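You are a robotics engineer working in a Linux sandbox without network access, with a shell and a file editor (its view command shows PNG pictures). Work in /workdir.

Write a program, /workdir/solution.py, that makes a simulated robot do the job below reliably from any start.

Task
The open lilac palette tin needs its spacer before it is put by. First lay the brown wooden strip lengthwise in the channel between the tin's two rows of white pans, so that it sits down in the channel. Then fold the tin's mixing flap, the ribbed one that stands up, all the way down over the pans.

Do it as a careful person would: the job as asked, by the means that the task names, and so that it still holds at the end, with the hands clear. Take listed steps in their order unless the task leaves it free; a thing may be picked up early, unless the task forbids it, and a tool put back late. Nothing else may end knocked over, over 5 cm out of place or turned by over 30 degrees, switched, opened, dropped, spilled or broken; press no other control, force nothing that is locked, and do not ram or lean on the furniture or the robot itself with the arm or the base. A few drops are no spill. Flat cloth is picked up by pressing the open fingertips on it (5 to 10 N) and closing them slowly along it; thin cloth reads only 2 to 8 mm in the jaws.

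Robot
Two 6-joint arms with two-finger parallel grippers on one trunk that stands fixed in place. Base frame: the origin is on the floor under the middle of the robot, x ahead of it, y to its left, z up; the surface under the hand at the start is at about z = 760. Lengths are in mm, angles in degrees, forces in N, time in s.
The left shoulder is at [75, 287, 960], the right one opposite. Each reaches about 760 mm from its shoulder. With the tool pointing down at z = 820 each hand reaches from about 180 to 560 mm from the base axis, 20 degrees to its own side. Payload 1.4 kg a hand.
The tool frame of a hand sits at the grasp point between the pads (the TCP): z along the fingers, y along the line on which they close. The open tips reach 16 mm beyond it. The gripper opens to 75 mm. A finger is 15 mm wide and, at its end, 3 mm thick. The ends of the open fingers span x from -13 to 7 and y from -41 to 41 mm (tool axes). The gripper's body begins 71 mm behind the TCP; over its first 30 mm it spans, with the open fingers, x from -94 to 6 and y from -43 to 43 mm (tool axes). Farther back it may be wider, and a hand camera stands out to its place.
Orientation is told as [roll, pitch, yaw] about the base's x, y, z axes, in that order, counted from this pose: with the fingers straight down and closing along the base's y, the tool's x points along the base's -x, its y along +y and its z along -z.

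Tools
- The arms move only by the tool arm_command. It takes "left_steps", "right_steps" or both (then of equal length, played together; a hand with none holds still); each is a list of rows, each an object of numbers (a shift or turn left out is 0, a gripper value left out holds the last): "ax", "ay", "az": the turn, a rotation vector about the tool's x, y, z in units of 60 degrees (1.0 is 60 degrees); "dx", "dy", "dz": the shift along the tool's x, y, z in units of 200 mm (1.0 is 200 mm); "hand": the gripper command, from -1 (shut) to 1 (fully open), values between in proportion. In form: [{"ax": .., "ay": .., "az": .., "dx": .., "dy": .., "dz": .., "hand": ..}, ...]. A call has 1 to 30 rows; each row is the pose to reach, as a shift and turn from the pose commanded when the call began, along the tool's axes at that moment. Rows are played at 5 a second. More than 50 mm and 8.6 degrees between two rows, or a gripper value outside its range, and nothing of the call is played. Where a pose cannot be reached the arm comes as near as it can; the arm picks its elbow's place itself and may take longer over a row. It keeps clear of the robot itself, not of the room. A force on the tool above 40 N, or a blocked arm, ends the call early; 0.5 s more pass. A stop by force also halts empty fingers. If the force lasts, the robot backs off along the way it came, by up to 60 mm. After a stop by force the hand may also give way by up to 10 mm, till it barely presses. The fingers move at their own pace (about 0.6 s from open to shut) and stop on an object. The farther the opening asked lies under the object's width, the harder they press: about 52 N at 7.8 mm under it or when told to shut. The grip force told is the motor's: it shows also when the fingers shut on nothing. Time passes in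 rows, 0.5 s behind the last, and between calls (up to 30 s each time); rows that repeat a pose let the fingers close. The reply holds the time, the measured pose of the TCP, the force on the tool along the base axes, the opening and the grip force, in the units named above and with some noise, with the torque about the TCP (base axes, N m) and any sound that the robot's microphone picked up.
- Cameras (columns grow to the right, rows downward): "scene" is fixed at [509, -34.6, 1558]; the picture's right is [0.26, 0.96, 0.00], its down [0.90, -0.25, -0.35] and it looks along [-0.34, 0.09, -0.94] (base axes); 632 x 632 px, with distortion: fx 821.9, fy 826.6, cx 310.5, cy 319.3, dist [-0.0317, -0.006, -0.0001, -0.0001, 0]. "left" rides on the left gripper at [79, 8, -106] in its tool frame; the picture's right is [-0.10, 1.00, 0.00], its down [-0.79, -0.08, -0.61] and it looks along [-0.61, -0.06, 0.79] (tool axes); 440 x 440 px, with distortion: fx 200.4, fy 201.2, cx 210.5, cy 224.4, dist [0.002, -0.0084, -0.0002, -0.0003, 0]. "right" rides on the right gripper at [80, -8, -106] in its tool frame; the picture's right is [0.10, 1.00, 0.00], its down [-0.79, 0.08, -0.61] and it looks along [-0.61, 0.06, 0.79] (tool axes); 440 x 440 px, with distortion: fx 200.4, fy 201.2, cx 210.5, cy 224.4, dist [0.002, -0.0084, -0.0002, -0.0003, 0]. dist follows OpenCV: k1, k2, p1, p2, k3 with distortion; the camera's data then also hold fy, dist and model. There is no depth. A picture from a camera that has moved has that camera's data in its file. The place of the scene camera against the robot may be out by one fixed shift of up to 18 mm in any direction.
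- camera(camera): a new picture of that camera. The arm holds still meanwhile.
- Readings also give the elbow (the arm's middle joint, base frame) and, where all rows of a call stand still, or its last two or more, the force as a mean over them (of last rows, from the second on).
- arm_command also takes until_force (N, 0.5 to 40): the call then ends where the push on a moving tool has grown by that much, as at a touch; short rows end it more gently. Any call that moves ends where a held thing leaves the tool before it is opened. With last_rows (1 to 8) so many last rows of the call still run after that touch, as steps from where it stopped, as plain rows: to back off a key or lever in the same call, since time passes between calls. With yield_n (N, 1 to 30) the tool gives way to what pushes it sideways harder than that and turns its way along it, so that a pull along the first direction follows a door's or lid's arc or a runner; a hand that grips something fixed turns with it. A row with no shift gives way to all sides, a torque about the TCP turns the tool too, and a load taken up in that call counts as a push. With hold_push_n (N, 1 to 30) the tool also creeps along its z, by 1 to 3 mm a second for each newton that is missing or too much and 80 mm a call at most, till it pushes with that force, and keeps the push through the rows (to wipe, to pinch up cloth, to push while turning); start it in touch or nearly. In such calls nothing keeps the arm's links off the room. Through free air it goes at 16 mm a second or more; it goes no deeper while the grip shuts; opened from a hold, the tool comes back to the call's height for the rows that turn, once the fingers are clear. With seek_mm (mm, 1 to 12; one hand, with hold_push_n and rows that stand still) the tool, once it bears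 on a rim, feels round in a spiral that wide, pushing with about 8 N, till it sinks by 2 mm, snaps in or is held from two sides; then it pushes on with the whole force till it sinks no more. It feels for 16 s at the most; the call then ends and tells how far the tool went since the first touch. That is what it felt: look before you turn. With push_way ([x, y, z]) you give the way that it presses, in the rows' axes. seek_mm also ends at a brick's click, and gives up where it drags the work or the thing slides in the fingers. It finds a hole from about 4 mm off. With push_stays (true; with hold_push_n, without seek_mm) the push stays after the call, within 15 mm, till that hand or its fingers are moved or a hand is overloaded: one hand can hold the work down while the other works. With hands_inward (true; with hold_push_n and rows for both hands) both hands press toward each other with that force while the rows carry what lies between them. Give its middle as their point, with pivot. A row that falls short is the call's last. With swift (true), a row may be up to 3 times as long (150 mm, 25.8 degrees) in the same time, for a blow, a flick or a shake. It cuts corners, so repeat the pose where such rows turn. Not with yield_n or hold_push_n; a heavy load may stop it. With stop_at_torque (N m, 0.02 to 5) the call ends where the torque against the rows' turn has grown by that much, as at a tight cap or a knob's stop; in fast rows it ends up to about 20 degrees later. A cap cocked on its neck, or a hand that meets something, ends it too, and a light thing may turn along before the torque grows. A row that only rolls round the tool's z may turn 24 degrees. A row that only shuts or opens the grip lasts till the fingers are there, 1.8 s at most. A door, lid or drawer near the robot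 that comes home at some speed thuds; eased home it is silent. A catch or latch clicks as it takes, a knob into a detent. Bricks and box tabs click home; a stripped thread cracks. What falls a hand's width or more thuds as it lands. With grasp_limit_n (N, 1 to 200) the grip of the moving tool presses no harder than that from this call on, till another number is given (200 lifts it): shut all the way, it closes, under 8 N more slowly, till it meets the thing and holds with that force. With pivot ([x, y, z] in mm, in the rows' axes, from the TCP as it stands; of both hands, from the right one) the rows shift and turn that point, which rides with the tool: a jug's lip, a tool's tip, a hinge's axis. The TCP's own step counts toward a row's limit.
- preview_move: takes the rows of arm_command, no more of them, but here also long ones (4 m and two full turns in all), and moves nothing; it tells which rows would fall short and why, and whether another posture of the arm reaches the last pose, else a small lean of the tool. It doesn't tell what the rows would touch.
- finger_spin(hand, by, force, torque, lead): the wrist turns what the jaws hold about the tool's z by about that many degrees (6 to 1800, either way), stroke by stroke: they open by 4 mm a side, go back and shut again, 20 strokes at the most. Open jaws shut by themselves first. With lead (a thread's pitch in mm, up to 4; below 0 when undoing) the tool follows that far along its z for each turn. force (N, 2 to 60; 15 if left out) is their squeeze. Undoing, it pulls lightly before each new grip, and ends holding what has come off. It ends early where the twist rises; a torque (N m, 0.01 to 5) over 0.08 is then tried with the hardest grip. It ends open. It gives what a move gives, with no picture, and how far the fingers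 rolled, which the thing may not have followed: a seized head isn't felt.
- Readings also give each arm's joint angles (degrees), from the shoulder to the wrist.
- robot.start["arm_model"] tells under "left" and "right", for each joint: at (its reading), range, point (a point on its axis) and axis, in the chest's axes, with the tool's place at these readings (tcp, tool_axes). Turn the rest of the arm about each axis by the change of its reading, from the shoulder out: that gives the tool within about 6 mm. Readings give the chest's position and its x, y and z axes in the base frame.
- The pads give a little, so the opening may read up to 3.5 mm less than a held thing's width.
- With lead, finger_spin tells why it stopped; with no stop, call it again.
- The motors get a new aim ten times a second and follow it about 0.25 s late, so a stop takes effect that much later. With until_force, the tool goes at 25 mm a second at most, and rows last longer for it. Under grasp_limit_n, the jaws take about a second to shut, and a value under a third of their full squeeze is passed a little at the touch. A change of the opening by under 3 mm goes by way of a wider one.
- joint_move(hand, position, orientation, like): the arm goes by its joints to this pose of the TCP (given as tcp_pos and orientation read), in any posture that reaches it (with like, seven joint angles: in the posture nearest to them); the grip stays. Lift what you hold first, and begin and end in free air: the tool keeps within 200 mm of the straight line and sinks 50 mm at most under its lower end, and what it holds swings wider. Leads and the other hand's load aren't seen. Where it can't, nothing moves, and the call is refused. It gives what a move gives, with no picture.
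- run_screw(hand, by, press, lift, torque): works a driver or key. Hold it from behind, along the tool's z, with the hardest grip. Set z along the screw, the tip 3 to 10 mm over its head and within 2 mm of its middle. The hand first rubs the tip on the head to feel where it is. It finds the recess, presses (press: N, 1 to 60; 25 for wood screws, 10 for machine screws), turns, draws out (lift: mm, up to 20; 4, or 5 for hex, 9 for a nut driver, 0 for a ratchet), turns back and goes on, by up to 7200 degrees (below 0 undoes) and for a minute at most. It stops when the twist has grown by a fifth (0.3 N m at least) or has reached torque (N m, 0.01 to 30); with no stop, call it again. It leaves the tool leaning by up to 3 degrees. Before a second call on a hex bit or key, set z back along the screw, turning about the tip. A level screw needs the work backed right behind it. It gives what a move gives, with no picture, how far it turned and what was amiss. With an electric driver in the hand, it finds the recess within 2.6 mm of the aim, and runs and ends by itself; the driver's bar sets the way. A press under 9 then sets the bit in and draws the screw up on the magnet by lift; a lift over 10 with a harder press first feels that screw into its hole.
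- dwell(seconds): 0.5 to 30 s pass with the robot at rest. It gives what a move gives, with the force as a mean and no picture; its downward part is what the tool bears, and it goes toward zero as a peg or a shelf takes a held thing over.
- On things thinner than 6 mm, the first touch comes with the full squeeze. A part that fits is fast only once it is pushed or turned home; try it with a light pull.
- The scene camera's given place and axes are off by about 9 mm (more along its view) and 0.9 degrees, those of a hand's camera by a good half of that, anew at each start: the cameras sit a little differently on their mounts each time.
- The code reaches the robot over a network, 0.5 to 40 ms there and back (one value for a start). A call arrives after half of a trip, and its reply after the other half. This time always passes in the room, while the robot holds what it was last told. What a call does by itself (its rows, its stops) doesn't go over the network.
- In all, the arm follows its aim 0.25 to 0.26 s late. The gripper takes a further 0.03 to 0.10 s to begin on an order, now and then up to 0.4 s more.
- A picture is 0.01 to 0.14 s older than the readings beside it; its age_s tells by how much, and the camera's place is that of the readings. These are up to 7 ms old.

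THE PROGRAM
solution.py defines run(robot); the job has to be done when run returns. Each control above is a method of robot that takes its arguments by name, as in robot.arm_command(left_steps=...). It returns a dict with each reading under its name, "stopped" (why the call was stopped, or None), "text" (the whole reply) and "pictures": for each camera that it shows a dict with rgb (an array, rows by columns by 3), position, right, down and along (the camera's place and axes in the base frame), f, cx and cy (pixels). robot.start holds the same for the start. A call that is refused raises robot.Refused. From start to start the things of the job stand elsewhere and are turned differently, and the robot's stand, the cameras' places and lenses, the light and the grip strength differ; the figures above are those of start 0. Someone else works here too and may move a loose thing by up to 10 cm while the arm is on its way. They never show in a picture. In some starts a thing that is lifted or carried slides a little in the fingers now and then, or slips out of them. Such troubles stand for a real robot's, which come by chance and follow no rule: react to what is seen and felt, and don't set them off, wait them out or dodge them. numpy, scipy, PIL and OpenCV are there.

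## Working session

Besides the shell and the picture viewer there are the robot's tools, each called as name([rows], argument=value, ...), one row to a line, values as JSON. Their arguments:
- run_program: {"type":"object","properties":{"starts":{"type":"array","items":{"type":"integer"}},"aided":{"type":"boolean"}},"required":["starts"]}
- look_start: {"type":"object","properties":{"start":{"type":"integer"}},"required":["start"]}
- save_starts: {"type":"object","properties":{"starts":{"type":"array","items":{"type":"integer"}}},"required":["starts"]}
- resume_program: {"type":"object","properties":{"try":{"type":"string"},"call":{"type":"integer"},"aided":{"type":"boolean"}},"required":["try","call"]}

Start 0 reads:
time_s: 0.0
left_tcp_pos: [257.6, 86.4, 1013.1]
left_orientation: [-0.5, 0.1, -0.2]
left_force: [0.0, 0.4, 0.0]
left_torque: [-0.04, 0.02, 0.0]
left_grip_width: 75.4
left_gripper_force: 0.1
left_joint angles: [41.2, 11.2, 0.0, 84.7, 83.8, 89.5, 41.1]
left_elbow: [112.6, 253.0, 1218.7]
right_tcp_pos: [308.7, -123.5, 955.9]
right_orientation: [0.3, 0.2, 0.2]
right_force: [-0.3, -0.1, 0.0]
right_torque: [0.01, -0.03, 0.03]
right_grip_width: 75.1
right_gripper_force: 0.0
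right_joint angles: [31.0, 15.5, 0.0, 92.4, 72.1, 89.7, 30.8]
right_elbow: [138.7, -250.4, 1213.8]
chest position: [-0.0, 0.0, 959.9]
chest axes: [[1.0, -0.0002, 0.0], [0.0002, 1.0, 0.0], [0.0, 0.0, 1.0]]
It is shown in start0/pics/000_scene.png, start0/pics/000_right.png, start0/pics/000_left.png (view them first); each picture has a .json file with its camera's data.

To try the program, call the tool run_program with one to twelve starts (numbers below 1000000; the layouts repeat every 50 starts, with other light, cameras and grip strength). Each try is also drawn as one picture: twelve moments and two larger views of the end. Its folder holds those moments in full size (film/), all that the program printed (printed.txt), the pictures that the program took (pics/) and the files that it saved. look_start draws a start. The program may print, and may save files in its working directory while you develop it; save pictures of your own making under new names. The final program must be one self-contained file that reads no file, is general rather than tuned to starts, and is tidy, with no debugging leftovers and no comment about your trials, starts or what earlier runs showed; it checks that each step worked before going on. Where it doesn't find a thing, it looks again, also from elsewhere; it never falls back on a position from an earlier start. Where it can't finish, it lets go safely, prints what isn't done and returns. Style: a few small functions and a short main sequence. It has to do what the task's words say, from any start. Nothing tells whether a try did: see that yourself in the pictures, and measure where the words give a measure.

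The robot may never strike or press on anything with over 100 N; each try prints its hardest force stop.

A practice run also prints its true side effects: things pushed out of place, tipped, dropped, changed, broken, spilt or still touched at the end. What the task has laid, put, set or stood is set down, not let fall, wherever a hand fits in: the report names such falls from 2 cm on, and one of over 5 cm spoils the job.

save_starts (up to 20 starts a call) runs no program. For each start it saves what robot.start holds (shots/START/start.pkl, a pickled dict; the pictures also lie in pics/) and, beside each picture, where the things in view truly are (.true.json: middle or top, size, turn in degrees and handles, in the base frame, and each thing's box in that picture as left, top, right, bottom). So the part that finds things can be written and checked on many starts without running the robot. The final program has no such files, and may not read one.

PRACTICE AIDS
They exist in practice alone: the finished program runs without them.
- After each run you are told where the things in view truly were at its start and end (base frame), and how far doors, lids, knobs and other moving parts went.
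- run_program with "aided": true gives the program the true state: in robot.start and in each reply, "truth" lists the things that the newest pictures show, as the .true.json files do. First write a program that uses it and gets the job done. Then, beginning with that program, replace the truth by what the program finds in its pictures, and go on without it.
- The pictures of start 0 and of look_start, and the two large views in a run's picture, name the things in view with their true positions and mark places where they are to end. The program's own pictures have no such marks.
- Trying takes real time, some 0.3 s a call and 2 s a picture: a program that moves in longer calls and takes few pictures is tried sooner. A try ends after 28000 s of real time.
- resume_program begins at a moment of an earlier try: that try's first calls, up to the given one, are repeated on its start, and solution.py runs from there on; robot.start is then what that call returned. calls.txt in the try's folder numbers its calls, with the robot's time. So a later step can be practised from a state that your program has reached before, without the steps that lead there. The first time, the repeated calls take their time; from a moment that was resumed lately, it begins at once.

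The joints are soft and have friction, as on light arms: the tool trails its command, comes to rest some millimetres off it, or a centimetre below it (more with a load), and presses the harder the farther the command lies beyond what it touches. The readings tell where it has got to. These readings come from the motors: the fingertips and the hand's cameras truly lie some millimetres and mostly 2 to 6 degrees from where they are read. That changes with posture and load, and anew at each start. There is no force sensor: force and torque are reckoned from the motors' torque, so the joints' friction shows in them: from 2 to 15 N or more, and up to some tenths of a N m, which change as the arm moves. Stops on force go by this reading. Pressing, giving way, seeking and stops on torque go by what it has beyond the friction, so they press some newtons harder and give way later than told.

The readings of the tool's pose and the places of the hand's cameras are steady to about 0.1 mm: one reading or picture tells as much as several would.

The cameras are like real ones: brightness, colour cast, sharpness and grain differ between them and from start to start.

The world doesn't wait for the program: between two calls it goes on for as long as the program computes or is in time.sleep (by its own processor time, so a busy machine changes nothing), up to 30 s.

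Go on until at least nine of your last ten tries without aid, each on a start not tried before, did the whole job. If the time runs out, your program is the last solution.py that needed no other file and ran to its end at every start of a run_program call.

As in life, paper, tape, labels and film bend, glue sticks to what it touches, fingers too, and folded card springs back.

```bash
cd /workdir; ls -laR . | head -50; cat start0/pics/*.json; nproc; python3 -c "import cv2, numpy, scipy; print(cv2.__version__, numpy.__version__, scipy.__version__)"; pip list 2>/dev/null
```

```text
.:
total 16
drwxr-xr-x  4 agent agent 4096 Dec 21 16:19 .
drwxr-xr-x 22 root  root  4096 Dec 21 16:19 ..
drwxr-xr-x  2 agent agent 4096 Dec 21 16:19 pics
drwxr-xr-x  3 agent agent 4096 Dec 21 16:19 start0

./pics:
total 8
drwxr-xr-x 2 agent agent 4096 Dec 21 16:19 .
drwxr-xr-x 4 agent agent 4096 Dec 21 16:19 ..

./start0:
total 12
drwxr-xr-x 3 agent agent 4096 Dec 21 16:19 .
drwxr-xr-x 4 agent agent 4096 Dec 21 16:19 ..
drwxr-xr-x 2 agent agent 4096 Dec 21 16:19 pics

./start0/pics:
total 912
drwxr-xr-x 2 agent agent   4096 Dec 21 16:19 .
drwxr-xr-x 3 agent agent   4096 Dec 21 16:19 ..
-rw-r--r-- 1 agent agent    275 Jan  1  1970 000_left.json
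-rw-r--r-- 1 agent agent 224962 Jan  1  1970 000_left.png
-rw-r--r-- 1 agent agent    275 Jan  1  1970 000_right.json
-rw-r--r-- 1 agent agent 220821 Jan  1  1970 000_right.png
-rw-r--r-- 1 agent agent    275 Jan  1  1970 000_scene.json
-rw-r--r-- 1 agent agent 465911 Jan  1  1970 000_scene.png
{"position": [178.2, 95.3, 1119.3], "right": [0.0989, 0.9951, -0.009], "down": [0.7891, -0.0729, 0.6099], "along": [0.6063, -0.0674, -0.7924], "f": 200.4, "cx": 210.5, "cy": 224.4, "fy": 201.2, "dist": [0.002, -0.0084, -0.0002, -0.0003, 0], "model": "radial", "age_s": 0.039}{"position": [230.1, -131.1, 1062.5], "right": [-0.1013, 0.9949, 0.006], "down": [0.7896, 0.0767, 0.6088], "along": [0.6053, 0.0665, -0.7932], "f": 200.4, "cx": 210.5, "cy": 224.4, "fy": 201.2, "dist": [0.002, -0.0084, -0.0002, -0.0003, 0], "model": "radial", "age_s": 0.026}{"position": [509.0, -34.6, 1558.0], "right": [0.2632, 0.9647, 0.0], "down": [0.9032, -0.2464, -0.3515], "along": [-0.3391, 0.0925, -0.9362], "f": 821.9, "cx": 310.5, "cy": 319.3, "fy": 826.6, "dist": [-0.0317, -0.006, -0.0001, -0.0001, 0], "model": "radial", "age_s": 0.013}2
4.12.0 2.3.5 1.16.1
```

View /workdir/start0/pics/000_scene.png

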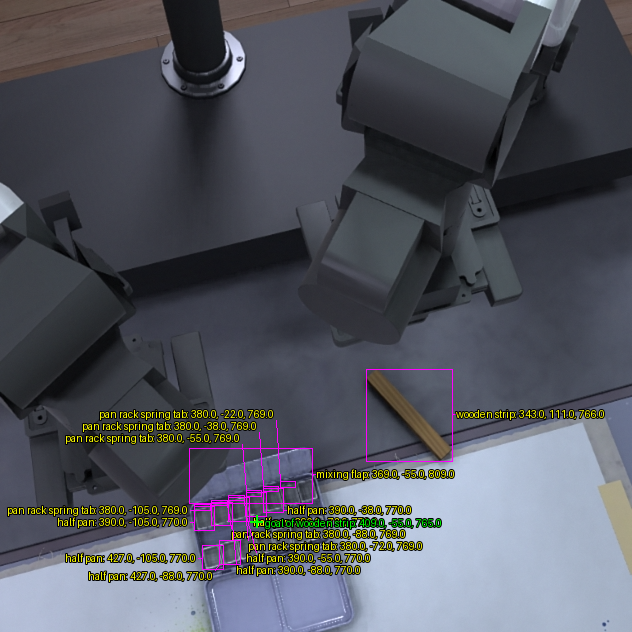

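View /workdir/start0/pics/000_right.png

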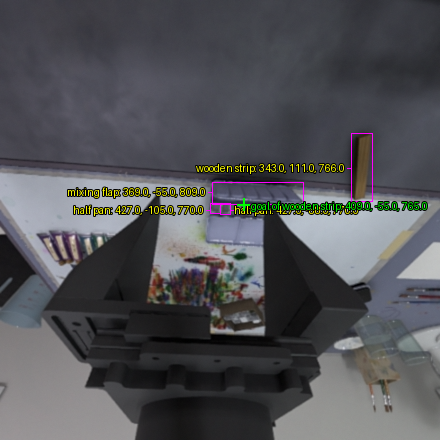

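View /workdir/start0/pics/000_left.png

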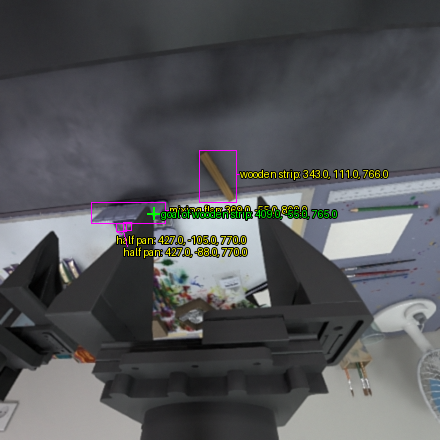

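save_starts(starts=[0,1,2,3,4,5,6,7,8,9,10,11,12,13,14,15,16,17,18,19])

```text
shots/0: start.pkl, pics/000_scene.true.json, pics/000_right.true.json, pics/000_left.true.json
shots/1: start.pkl, pics/000_scene.true.json, pics/000_right.true.json, pics/000_left.true.json
shots/2: start.pkl, pics/000_scene.true.json, pics/000_right.true.json, pics/000_left.true.json
shots/3: start.pkl, pics/000_scene.true.json, pics/000_right.true.json, pics/000_left.true.json
shots/4: start.pkl, pics/000_scene.true.json, pics/000_right.true.json, pics/000_left.true.json
shots/5: start.pkl, pics/000_scene.true.json, pics/000_right.true.json, pics/000_left.true.json
shots/6: start.pkl, pics/000_scene.true.json, pics/000_right.true.json, pics/000_left.true.json
shots/7: start.pkl, pics/000_scene.true.json, pics/000_right.true.json, pics/000_left.true.json
shots/8: start.pkl, pics/000_scene.true.json, pics/000_right.true.json, pics/000_left.true.json
shots/9: start.pkl, pics/000_scene.true.json, pics/000_right.true.json, pics/000_left.true.json
shots/10: start.pkl, pics/000_scene.true.json, pics/000_right.true.json, pics/000_left.true.json
shots/11: start.pkl, pics/000_scene.true.json, pics/000_right.true.json, pics/000_left.true.json
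shots/12: start.pkl, pics/000_scene.true.json, pics/000_right.true.json, pics/000_left.true.json
shots/13: start.pkl, pics/000_scene.true.json, pics/000_right.true.json, pics/000_left.true.json
shots/14: start.pkl, pics/000_scene.true.json, pics/000_right.true.json, pics/000_left.true.json
shots/15: start.pkl, pics/000_scene.true.json, pics/000_right.true.json, pics/000_left.true.json
shots/16: start.pkl, pics/000_scene.true.json, pics/000_right.true.json, pics/000_left.true.json
shots/17: start.pkl, pics/000_scene.true.json, pics/000_right.true.json, pics/000_left.true.json
shots/18: start.pkl, pics/000_scene.true.json, pics/000_right.true.json, pics/000_left.true.json
shots/19: start.pkl, pics/000_scene.true.json, pics/000_right.true.json, pics/000_left.true.json
```

```bash
cd /workdir; ls -R shots/0; cat shots/0/pics/000_scene.true.json; python3 -c "
import pickle
d=pickle.load(open('shots/0/start.pkl','rb'))
for k,v in d.items():
    if k=='pictures':
        for c,p in v.items(): print(c,{a:(b if a!='rgb' else b.shape) for a,b in p.items()})
    else: print(k,repr(v))
"
```

```text
shots/0:
pics
start.pkl

shots/0/pics:
000_left.json
000_left.png
000_left.true.json
000_right.json
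000_right.png
000_right.true.json
000_scene.json
000_scene.png
000_scene.true.json
{"time_s": 0.0, "things": [{"name": "wooden strip", "centre": [343.0, 111.0, 766.0], "size": [108.0, 15.0, 10.0], "yaw": -154.0, "tilt": 0, "foot_top_z": [760.0, 771.0], "box": [366, 369, 452, 461]}, {"name": "pan rack channel", "top": [409.0, -55.0, 765.0], "size": [116.0, 16.0], "yaw": -90.0}, {"name": "mixing flap", "centre": [369.0, -55.0, 809.0], "handles": [[363.0, -55.0, 839.0]], "moves": "turns", "axis": [0.0, -1.0, 0.0], "pivot": [375.0, -55.0, 776.0], "now": 100.0, "shut_open": [0.0, 184.0], "box": [189, 448, 312, 503]}, {"name": "pan rack spring tab", "centre": [380.0, -105.0, 769.0], "moves": "turns", "axis": [0.0, -1.0, 0.0], "pivot": [379.0, -105.0, 765.0], "now": -1.3, "shut_open": [-5.0, 12.0], "box": [194, 504, 210, 510]}, {"name": "pan rack spring tab", "centre": [380.0, -88.0, 769.0], "moves": "turns", "axis": [0.0, -1.0, 0.0], "pivot": [379.0, -88.0, 765.0], "now": -1.3, "shut_open": [-5.0, 12.0], "box": [211, 500, 227, 505]}, {"name": "half pan", "centre": [390.0, -105.0, 770.0], "size": [16.0, 19.0, 10.0], "yaw": -90.0, "tilt": 0, "foot_top_z": [765.0, 775.0], "box": [194, 506, 214, 530]}, {"name": "pan rack spring tab", "centre": [380.0, -72.0, 769.0], "moves": "turns", "axis": [0.0, -1.0, 0.0], "pivot": [379.0, -72.0, 765.0], "now": -1.3, "shut_open": [-5.0, 12.0], "box": [228, 495, 244, 500]}, {"name": "half pan", "centre": [390.0, -88.0, 770.0], "size": [16.0, 19.0, 10.0], "yaw": -90.0, "tilt": 0, "foot_top_z": [765.0, 775.0], "box": [211, 502, 232, 525]}, {"name": "half pan", "centre": [390.0, -72.0, 770.0], "size": [16.0, 19.0, 10.0], "yaw": -90.0, "tilt": 0, "foot_top_z": [765.0, 775.0], "box": [228, 497, 249, 521]}, {"name": "pan rack spring tab", "centre": [380.0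, -55.0, 769.0], "moves": "turns", "axis": [0.0, -1.0, 0.0], "pivot": [379.0, -55.0, 765.0], "now": -1.3, "shut_open": [-5.0, 12.0], "box": [246, 490, 261, 496]}, {"name": "half pan", "centre": [390.0, -55.0, 770.0], "size": [16.0, 19.0, 10.0], "yaw": -90.0, "tilt": 0, "foot_top_z": [765.0, 775.0], "box": [246, 492, 266, 516]}, {"name": "pan rack spring tab", "centre": [380.0, -38.0, 769.0], "moves": "turns", "axis": [0.0, -1.0, 0.0], "pivot": [379.0, -38.0, 765.0], "now": -1.3, "shut_open": [-5.0, 12.0], "box": [263, 486, 278, 491]}, {"name": "half pan", "centre": [390.0, -38.0, 770.0], "size": [16.0, 19.0, 10.0], "yaw": -90.0, "tilt": 0, "foot_top_z": [765.0, 775.0], "box": [263, 488, 283, 512]}, {"name": "half pan", "centre": [427.0, -105.0, 770.0], "size": [16.0, 19.0, 10.0], "yaw": -90.0, "tilt": 0, "foot_top_z": [765.0, 775.0], "box": [202, 545, 223, 569]}, {"name": "pan rack spring tab", "centre": [380.0, -22.0, 769.0], "moves": "turns", "axis": [0.0, -1.0, 0.0], "pivot": [379.0, -22.0, 765.0], "now": -1.3, "shut_open": [-5.0, 12.0], "box": [280, 481, 295, 487]}, {"name": "half pan", "centre": [427.0, -88.0, 770.0], "size": [16.0, 19.0, 10.0], "yaw": -90.0, "tilt": 0, "foot_top_z": [765.0, 775.0], "box": [219, 540, 240, 564]}]}stopped None
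text 'time_s: 0.0\nleft_tcp_pos: [257.6, 86.4, 1013.1]\nleft_orientation: [-0.5, 0.1, -0.2]\nleft_force: [0.0, 0.4, 0.0]\nleft_torque: [-0.04, 0.02, 0.0]\nleft_grip_width: 75.4\nleft_gripper_force: 0.1\nleft_joint angles: [41.2, 11.2, 0.0, 84.7, 83.8, 89.5, 41.1]\nleft_elbow: [112.6, 253.0, 1218.7]\nright_tcp_pos: [308.7, -123.5, 955.9]\nright_orientation: [0.3, 0.2, 0.2]\nright_force: [-0.3, -0.1, 0.0]\nright_torque: [0.01, -0.03, 0.03]\nright_grip_width: 75.1\nright_gripper_force: 0.0\nright_joint angles: [31.0, 15.5, 0.0, 92.4, 72.1, 89.7, 30.8]\nright_elbow: [138.7, -250.4, 1213.8]\nchest position: [-0.0, 0.0, 959.9]\nchest axes: [[1.0, -0.0002, 0.0], [0.0002, 1.0, 0.0], [0.0, 0.0, 1.0]]'
time_s 0.0
left_tcp_pos [257.6, 86.4, 1013.1]
left_orientation [-0.5, 0.1, -0.2]
left_force [0.0, 0.4, 0.0]
left_torque [-0.04, 0.02, 0.0]
left_grip_width 75.4
left_gripper_force 0.1
left_joint angles [41.2, 11.2, 0.0, 84.7, 83.8, 89.5, 41.1]
left_elbow [112.6, 253.0, 1218.7]
right_tcp_pos [308.7, -123.5, 955.9]
right_orientation [0.3, 0.2, 0.2]
right_force [-0.3, -0.1, 0.0]
right_torque [0.01, -0.03, 0.03]
right_grip_width 75.1
right_gripper_force 0.0
right_joint angles [31.0, 15.5, 0.0, 92.4, 72.1, 89.7, 30.8]
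right_elbow [138.7, -250.4, 1213.8]
chest position [-0.0, 0.0, 959.9]
chest axes [[1.0, -0.0002, 0.0], [0.0002, 1.0, 0.0], [0.0, 0.0, 1.0]]
scene {'position': array([ 509. ,  -34.6, 1558. ]), 'right': array([0.2632, 0.9647, 0.    ]), 'down': array([ 0.9032, -0.2464, -0.3515]), 'along': array([-0.3391,  0.0925, -0.9362]), 'f': 821.9, 'cx': 310.5, 'cy': 319.3, 'fy': 826.6, 'dist': array([-0.0317, -0.006 , -0.0001, -0.0001,  0.    ]), 'model': 'radial', 'age_s': 0.013, 'rgb': (632, 632, 3)}
right {'position': array([ 230.1, -131.1, 1062.5]), 'right': array([-0.1013,  0.9949,  0.006 ]), 'down': array([0.7896, 0.0767, 0.6088]), 'along': array([ 0.6053,  0.0665, -0.7932]), 'f': 200.4, 'cx': 210.5, 'cy': 224.4, 'fy': 201.2, 'dist': array([ 0.002 , -0.0084, -0.0002, -0.0003,  0.    ]), 'model': 'radial', 'age_s': 0.026, 'rgb': (440, 440, 3)}
left {'position': array([ 178.2,   95.3, 1119.3]), 'right': array([ 0.0989,  0.9951, -0.009 ]), 'down': array([ 0.7891, -0.0729,  0.6099]), 'along': array([ 0.6063, -0.0674, -0.7924]), 'f': 200.4, 'cx': 210.5, 'cy': 224.4, 'fy': 201.2, 'dist': array([ 0.002 , -0.0084, -0.0002, -0.0003,  0.    ]), 'model': 'radial', 'age_s': 0.039, 'rgb': (440, 440, 3)}
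arm_model {'left': {'at': [41.23, 11.22, 0.0, 84.74, 83.78, 89.5, 41.08], 'range': [[-148.0, 173.0], [-88.0, 118.0], [0.0, 0.0], [2.0, 175.0], [-88.0, 88.0], [2.0, 178.0], [-118.0, 118.0]], 'point': [[60.0, 300.0, -40.9], [75.0, 286.8, 0.0], [75.0, 286.8, 0.0], [113.7, 252.9, 259.0], [301.6, 88.2, 293.2], [331.6, 62.0, 219.3], [301.8, 87.7, 183.9]], 'axis': [[0.0, 0.0, -1.0], [0.6591, 0.7521, 0.0], [0.0, 0.0, 0.0], [0.6591, 0.7521, 0.0], [0.6591, 0.7521, 0.0], [0.7521, -0.6591, 0.0044], [0.0025, 0.0095, 1.0]], 'slides': [False, False, False, False, False, False, False], 'tcp': [257.5, 86.6, 53.0], 'tool_axes': [[-1.0, 0.0026, 0.0024], [0.0026, 1.0, -0.0095], [-0.0025, -0.0095, -1.0]]}, 'right': {'at': [30.96, 15.54, 0.0, 92.41, 72.1, 89.66, 30.8], 'range': [[-148.0, 173.0], [-88.0, 118.0], [0.0, 0.0], [2.0, 175.0], [-88.0, 88.0], [2.0, 178.0], [-118.0, 118.0]], 'point': [[60.0, -300.0, -40.9], [77.1, -289.7, 0.0], [77.1, -289.7, 0.0], [137.8, -253.3, 254.3], [353.5, -123.9, 235.9], [387.3, -103.6, 161.9], [353.3, -123.8, 126.6]], 'axis': [[0.0, 0.0, 1.0], [-0.5145, 0.8575, 0.0], [0.0, 0.0, 0.0], [-0.5145, 0.8575, 0.0], [-0.5145, 0.8575, 0.0], [-0.8575, -0.5145, 0.001], [-0.0039, 0.0046, -1.0]], 'slides': [False, False, False, False, False, False, False], 'tcp': [308.8, -123.3, -4.2], 'tool_axes': [[-1.0, -0.0029, 0.0039], [-0.0029, 1.0, 0.0046], [-0.0039, 0.0046, -1.0]]}}
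```

save_starts(starts=[20,21,22,23,24,25,26,27,28,29,30,31,32,33,34,35,36,37,38,39])

```text
shots/20: start.pkl, pics/000_scene.true.json, pics/000_right.true.json, pics/000_left.true.json
shots/21: start.pkl, pics/000_scene.true.json, pics/000_right.true.json, pics/000_left.true.json
shots/22: start.pkl, pics/000_scene.true.json, pics/000_right.true.json, pics/000_left.true.json
shots/23: start.pkl, pics/000_scene.true.json, pics/000_right.true.json, pics/000_left.true.json
shots/24: start.pkl, pics/000_scene.true.json, pics/000_right.true.json, pics/000_left.true.json
shots/25: start.pkl, pics/000_scene.true.json, pics/000_right.true.json, pics/000_left.true.json
shots/26: start.pkl, pics/000_scene.true.json, pics/000_right.true.json, pics/000_left.true.json
shots/27: start.pkl, pics/000_scene.true.json, pics/000_right.true.json, pics/000_left.true.json
shots/28: start.pkl, pics/000_scene.true.json, pics/000_right.true.json, pics/000_left.true.json
shots/29: start.pkl, pics/000_scene.true.json, pics/000_right.true.json, pics/000_left.true.json
shots/30: start.pkl, pics/000_scene.true.json, pics/000_right.true.json, pics/000_left.true.json
shots/31: start.pkl, pics/000_scene.true.json, pics/000_right.true.json, pics/000_left.true.json
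shots/32: start.pkl, pics/000_scene.true.json, pics/000_right.true.json, pics/000_left.true.json
shots/33: start.pkl, pics/000_scene.true.json, pics/000_right.true.json, pics/000_left.true.json
shots/34: start.pkl, pics/000_scene.true.json, pics/000_right.true.json, pics/000_left.true.json
shots/35: start.pkl, pics/000_scene.true.json, pics/000_right.true.json, pics/000_left.true.json
shots/36: start.pkl, pics/000_scene.true.json, pics/000_right.true.json, pics/000_left.true.json
shots/37: start.pkl, pics/000_scene.true.json, pics/000_right.true.json, pics/000_left.true.json
shots/38: start.pkl, pics/000_scene.true.json, pics/000_right.true.json, pics/000_left.true.json
shots/39: start.pkl, pics/000_scene.true.json, pics/000_right.true.json, pics/000_left.true.json
```

```bash
cd /workdir; mkdir -p tmp; cat > summ.py <<'E'
import pickle, json, numpy as np, cv2
for s in range(40):
    d=pickle.load(open(f'shots/{s}/start.pkl','rb'))
    T={}
    names=set()
    for c in ['scene','left','right']:
        for t in json.load(open(f'shots/{s}/pics/000_{c}.true.json'))['things']:
            T.setdefault(t['name'],t); names.add(t['name'])
    st=T.get('wooden strip',{}); ch=T.get('pan rack channel',{}); fl=T.get('mixing flap',{})
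    print(s,'strip',st.get('centre'),st.get('size'),st.get('yaw'),'| ch',ch.get('top'),ch.get('size'),ch.get('yaw'),'| flap',fl.get('now'),fl.get('pivot'),fl.get('handles'), names-{'wooden strip','pan rack channel','mixing flap','half pan','pan rack spring tab'})
for k in range(4):
    ims=[pickle.load(open(f'shots/{s}/start.pkl','rb'))['pictures']['scene']['rgb'] for s in range(k*9,k*9+9)]
    print([i.shape for i in ims])
    ims=[cv2.resize(i,(600,600)) for i in ims]
    m=np.vstack([np.hstack(ims[i*3:i*3+3]) for i in range(3)])
    cv2.imwrite(f'tmp/m{k}.png',m[...,::-1])
E
python3 summ.py
```

```text
0 strip [343.0, 111.0, 766.0] [108.0, 15.0, 10.0] -154.0 | ch [409.0, -55.0, 765.0] [116.0, 16.0] -90.0 | flap 100.0 [375.0, -55.0, 776.0] [[363.0, -55.0, 839.0]] set()
1 strip [308.0, 50.0, 765.0] [108.0, 15.0, 10.0] -127.0 | ch [409.0, -105.0, 765.0] [116.0, 16.0] -90.0 | flap 100.0 [375.0, -105.0, 776.0] [[363.0, -105.0, 839.0]] set()
2 strip [322.0, 123.0, 765.0] [108.0, 15.0, 10.0] -19.0 | ch [459.0, -55.0, 765.0] [116.0, 16.0] -90.0 | flap 100.0 [425.0, -55.0, 776.0] [[413.0, -55.0, 839.0]] {'palette tin', 'pan rack'}
3 strip [370.0, 84.0, 765.0] [108.0, 15.0, 10.0] 149.0 | ch [459.0, -105.0, 765.0] [116.0, 16.0] -90.0 | flap 100.0 [425.0, -105.0, 776.0] [[413.0, -105.0, 839.0]] {'palette tin', 'pan rack'}
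4 strip [307.0, 108.0, 765.0] [108.0, 15.0, 10.0] -51.0 | ch [409.0, -55.0, 765.0] [116.0, 16.0] -90.0 | flap 100.0 [375.0, -55.0, 776.0] [[363.0, -55.0, 839.0]] {'palette tin', 'pan rack'}
5 strip [366.0, 128.0, 765.0] [108.0, 15.0, 10.0] -31.0 | ch [459.0, -55.0, 765.0] [116.0, 16.0] -90.0 | flap 100.0 [425.0, -55.0, 776.0] [[413.0, -55.0, 839.0]] {'palette tin', 'pan rack'}
6 strip [407.0, 116.0, 765.0] [108.0, 15.0, 10.0] 54.0 | ch [509.0, -55.0, 765.0] [116.0, 16.0] -90.0 | flap 100.0 [475.0, -55.0, 776.0] [[463.0, -55.0, 839.0]] set()
7 strip [333.0, 111.0, 765.0] [108.0, 15.0, 10.0] 175.0 | ch [409.0, -55.0, 765.0] [116.0, 16.0] -90.0 | flap 100.0 [375.0, -55.0, 776.0] [[363.0, -55.0, 839.0]] {'palette tin', 'pan rack'}
8 strip [401.0, 70.0, 766.0] [108.0, 15.0, 10.0] -52.0 | ch [459.0, -105.0, 765.0] [116.0, 16.0] -90.0 | flap 100.0 [425.0, -105.0, 776.0] [[413.0, -105.0, 839.0]] {'palette tin', 'pan rack'}
9 strip [382.0, 110.0, 765.0] [108.0, 15.0, 10.0] -5.0 | ch [459.0, -55.0, 765.0] [116.0, 16.0] -90.0 | flap 100.0 [425.0, -55.0, 776.0] [[413.0, -55.0, 839.0]] {'palette tin', 'pan rack'}
10 strip [341.0, 137.0, 765.0] [108.0, 15.0, 10.0] 127.0 | ch [459.0, -55.0, 765.0] [116.0, 16.0] -90.0 | flap 100.0 [425.0, -55.0, 776.0] [[413.0, -55.0, 839.0]] {'palette tin', 'paint tube', 'pan rack', 'palette lid'}
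11 strip [448.0, 126.0, 766.0] [108.0, 15.0, 10.0] 43.0 | ch [509.0, -55.0, 765.0] [116.0, 16.0] -90.0 | flap 100.0 [475.0, -55.0, 776.0] [[463.0, -55.0, 839.0]] {'steel ruler', 'pencil'}
12 strip [412.0, 163.0, 765.0] [108.0, 15.0, 10.0] 38.0 | ch [509.0, -5.0, 765.0] [116.0, 16.0] -90.0 | flap 100.0 [475.0, -5.0, 776.0] [[463.0, -5.0, 839.0]] {'palette tin', 'steel ruler', 'pan rack'}
13 strip [386.0, 107.0, 765.0] [108.0, 15.0, 10.0] 159.0 | ch [509.0, -55.0, 765.0] [116.0, 16.0] -90.0 | flap 100.0 [475.0, -55.0, 776.0] [[463.0, -55.0, 839.0]] {'palette tin', 'steel ruler', 'pan rack', 'pencil'}
14 strip [314.0, 168.0, 765.0] [108.0, 15.0, 10.0] 150.0 | ch [409.0, -5.0, 765.0] [116.0, 16.0] -90.0 | flap 100.0 [375.0, -5.0, 776.0] [[363.0, -5.0, 839.0]] {'palette tin', 'pan rack'}
15 strip [375.0, 54.0, 765.0] [108.0, 15.0, 10.0] 28.0 | ch [509.0, -105.0, 765.0] [116.0, 16.0] -90.0 | flap 100.0 [475.0, -105.0, 776.0] [[463.0, -105.0, 839.0]] {'palette tin', 'pan rack'}
16 strip [429.0, 108.0, 765.0] [108.0, 15.0, 10.0] -11.0 | ch [509.0, -55.0, 765.0] [116.0, 16.0] -90.0 | flap 100.0 [475.0, -55.0, 776.0] [[463.0, -55.0, 839.0]] {'palette tin', 'steel ruler', 'pan rack'}
17 strip [315.0, 157.0, 765.0] [108.0, 15.0, 10.0] 19.0 | ch [409.0, -5.0, 765.0] [116.0, 16.0] -90.0 | flap 100.0 [375.0, -5.0, 776.0] [[363.0, -5.0, 839.0]] {'palette tin', 'paint tube', 'pan rack'}
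18 strip [384.0, 135.0, 765.0] [108.0, 15.0, 10.0] -61.0 | ch [509.0, -55.0, 765.0] [116.0, 16.0] -90.0 | flap 100.0 [475.0, -55.0, 776.0] [[463.0, -55.0, 839.0]] {'palette tin', 'pan rack'}
19 strip [378.0, 67.0, 765.0] [108.0, 15.0, 10.0] -79.0 | ch [459.0, -105.0, 765.0] [116.0, 16.0] -90.0 | flap 100.0 [425.0, -105.0, 776.0] [[413.0, -105.0, 839.0]] {'palette tin', 'pan rack'}
20 strip [330.0, 101.0, 765.0] [108.0, 15.0, 10.0] 18.0 | ch [409.0, -55.0, 765.0] [116.0, 16.0] -90.0 | flap 100.0 [375.0, -55.0, 776.0] [[363.0, -55.0, 839.0]] {'palette tin', 'paint tube', 'pan rack'}
21 strip [368.0, 53.0, 765.0] [108.0, 15.0, 10.0] -32.0 | ch [459.0, -105.0, 765.0] [116.0, 16.0] -90.0 | flap 100.0 [425.0, -105.0, 776.0] [[413.0, -105.0, 839.0]] {'palette tin', 'pan rack'}
22 strip [340.0, 102.0, 765.0] [108.0, 15.0, 10.0] 124.0 | ch [459.0, -55.0, 765.0] [116.0, 16.0] -90.0 | flap 100.0 [425.0, -55.0, 776.0] [[413.0, -55.0, 839.0]] {'palette tin', 'pan rack'}
23 strip [372.0, 136.0, 766.0] [108.0, 15.0, 10.0] 101.0 | ch [409.0, -55.0, 765.0] [116.0, 16.0] -90.0 | flap 100.0 [375.0, -55.0, 776.0] [[363.0, -55.0, 839.0]] {'palette tin', 'pan rack'}
24 strip [368.0, 106.0, 765.0] [108.0, 15.0, 10.0] -34.0 | ch [459.0, -55.0, 765.0] [116.0, 16.0] -90.0 | flap 100.0 [425.0, -55.0, 776.0] [[413.0, -55.0, 839.0]] {'palette tin', 'pan rack'}
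25 strip [359.0, 136.0, 766.0] [108.0, 15.0, 10.0] -123.0 | ch [409.0, -55.0, 765.0] [116.0, 16.0] -90.0 | flap 100.0 [375.0, -55.0, 776.0] [[363.0, -55.0, 839.0]] {'palette tin', 'pan rack'}
26 strip [302.0, 84.0, 765.0] [108.0, 15.0, 10.0] -86.0 | ch [409.0, -105.0, 765.0] [116.0, 16.0] -90.0 | flap 100.0 [375.0, -105.0, 776.0] [[363.0, -105.0, 839.0]] {'palette tin', 'pan rack'}
27 strip [377.0, 184.0, 765.0] [108.0, 15.0, 10.0] -28.0 | ch [509.0, -5.0, 765.0] [116.0, 16.0] -90.0 | flap 100.0 [475.0, -5.0, 776.0] [[463.0, -5.0, 839.0]] set()
28 strip [331.0, 139.0, 765.0] [108.0, 15.0, 10.0] 68.0 | ch [459.0, -55.0, 765.0] [116.0, 16.0] -90.0 | flap 100.0 [425.0, -55.0, 776.0] [[413.0, -55.0, 839.0]] {'palette tin', 'pan rack'}
29 strip [378.0, 123.0, 765.0] [108.0, 15.0, 10.0] 175.0 | ch [459.0, -55.0, 765.0] [116.0, 16.0] -90.0 | flap 100.0 [425.0, -55.0, 776.0] [[413.0, -55.0, 839.0]] set()
30 strip [315.0, 153.0, 765.0] [108.0, 15.0, 10.0] -179.0 | ch [409.0, -5.0, 765.0] [116.0, 16.0] -90.0 | flap 100.0 [375.0, -5.0, 776.0] [[363.0, -5.0, 839.0]] {'palette tin', 'pan rack'}
31 strip [376.0, 139.0, 765.0] [108.0, 15.0, 10.0] 146.0 | ch [459.0, -55.0, 765.0] [116.0, 16.0] -90.0 | flap 100.0 [425.0, -55.0, 776.0] [[413.0, -55.0, 839.0]] {'palette tin', 'pan rack'}
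32 strip [359.0, 114.0, 765.0] [108.0, 15.0, 10.0] -106.0 | ch [409.0, -55.0, 765.0] [116.0, 16.0] -90.0 | flap 100.0 [375.0, -55.0, 776.0] [[363.0, -55.0, 839.0]] {'palette tin', 'pan rack'}
33 strip [395.0, 187.0, 765.0] [108.0, 15.0, 10.0] 122.0 | ch [459.0, -5.0, 765.0] [116.0, 16.0] -90.0 | flap 100.0 [425.0, -5.0, 776.0] [[413.0, -5.0, 839.0]] {'palette tin', 'pan rack'}
34 strip [359.0, 123.0, 765.0] [108.0, 15.0, 10.0] -88.0 | ch [459.0, -55.0, 765.0] [116.0, 16.0] -90.0 | flap 100.0 [425.0, -55.0, 776.0] [[413.0, -55.0, 839.0]] {'palette tin', 'pan rack'}
35 strip [285.0, 156.0, 765.0] [108.0, 15.0, 10.0] -164.0 | ch [409.0, -5.0, 765.0] [116.0, 16.0] -90.0 | flap 100.0 [375.0, -5.0, 776.0] [[363.0, -5.0, 839.0]] {'palette tin', 'pan rack'}
36 strip [312.0, 89.0, 765.0] [108.0, 15.0, 10.0] 100.0 | ch [409.0, -105.0, 765.0] [116.0, 16.0] -90.0 | flap 100.0 [375.0, -105.0, 776.0] [[363.0, -105.0, 839.0]] {'palette tin', 'pan rack'}
37 strip [345.0, 57.0, 765.0] [108.0, 15.0, 10.0] -1.0 | ch [459.0, -105.0, 765.0] [116.0, 16.0] -90.0 | flap 100.0 [425.0, -105.0, 776.0] [[413.0, -105.0, 839.0]] {'palette tin', 'pan rack'}
38 strip [410.0, 156.0, 766.0] [108.0, 15.0, 10.0] -60.0 | ch [459.0, -5.0, 765.0] [116.0, 16.0] -90.0 | flap 100.0 [425.0, -5.0, 776.0] [[413.0, -5.0, 839.0]] {'palette tin', 'pan rack'}
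39 strip [423.0, 89.0, 766.0] [108.0, 15.0, 10.0] -104.0 | ch [459.0, -105.0, 765.0] [116.0, 16.0] -90.0 | flap 100.0 [425.0, -105.0, 776.0] [[413.0, -105.0, 839.0]] {'palette tin', 'pan rack'}
[(632, 632, 3), (632, 632, 3), (632, 632, 3), (632, 632, 3), (632, 632, 3), (632, 632, 3), (632, 632, 3), (632, 632, 3), (632, 632, 3)]
[(632, 632, 3), (632, 632, 3), (632, 632, 3), (632, 632, 3), (632, 632, 3), (632, 632, 3), (632, 632, 3), (632, 632, 3), (632, 632, 3)]
[(632, 632, 3), (632, 632, 3), (632, 632, 3), (632, 632, 3), (632, 632, 3), (632, 632, 3), (632, 632, 3), (632, 632, 3), (632, 632, 3)]
[(632, 632, 3), (632, 632, 3), (632, 632, 3), (632, 632, 3), (632, 632, 3), (632, 632, 3), (632, 632, 3), (632, 632, 3), (632, 632, 3)]
```

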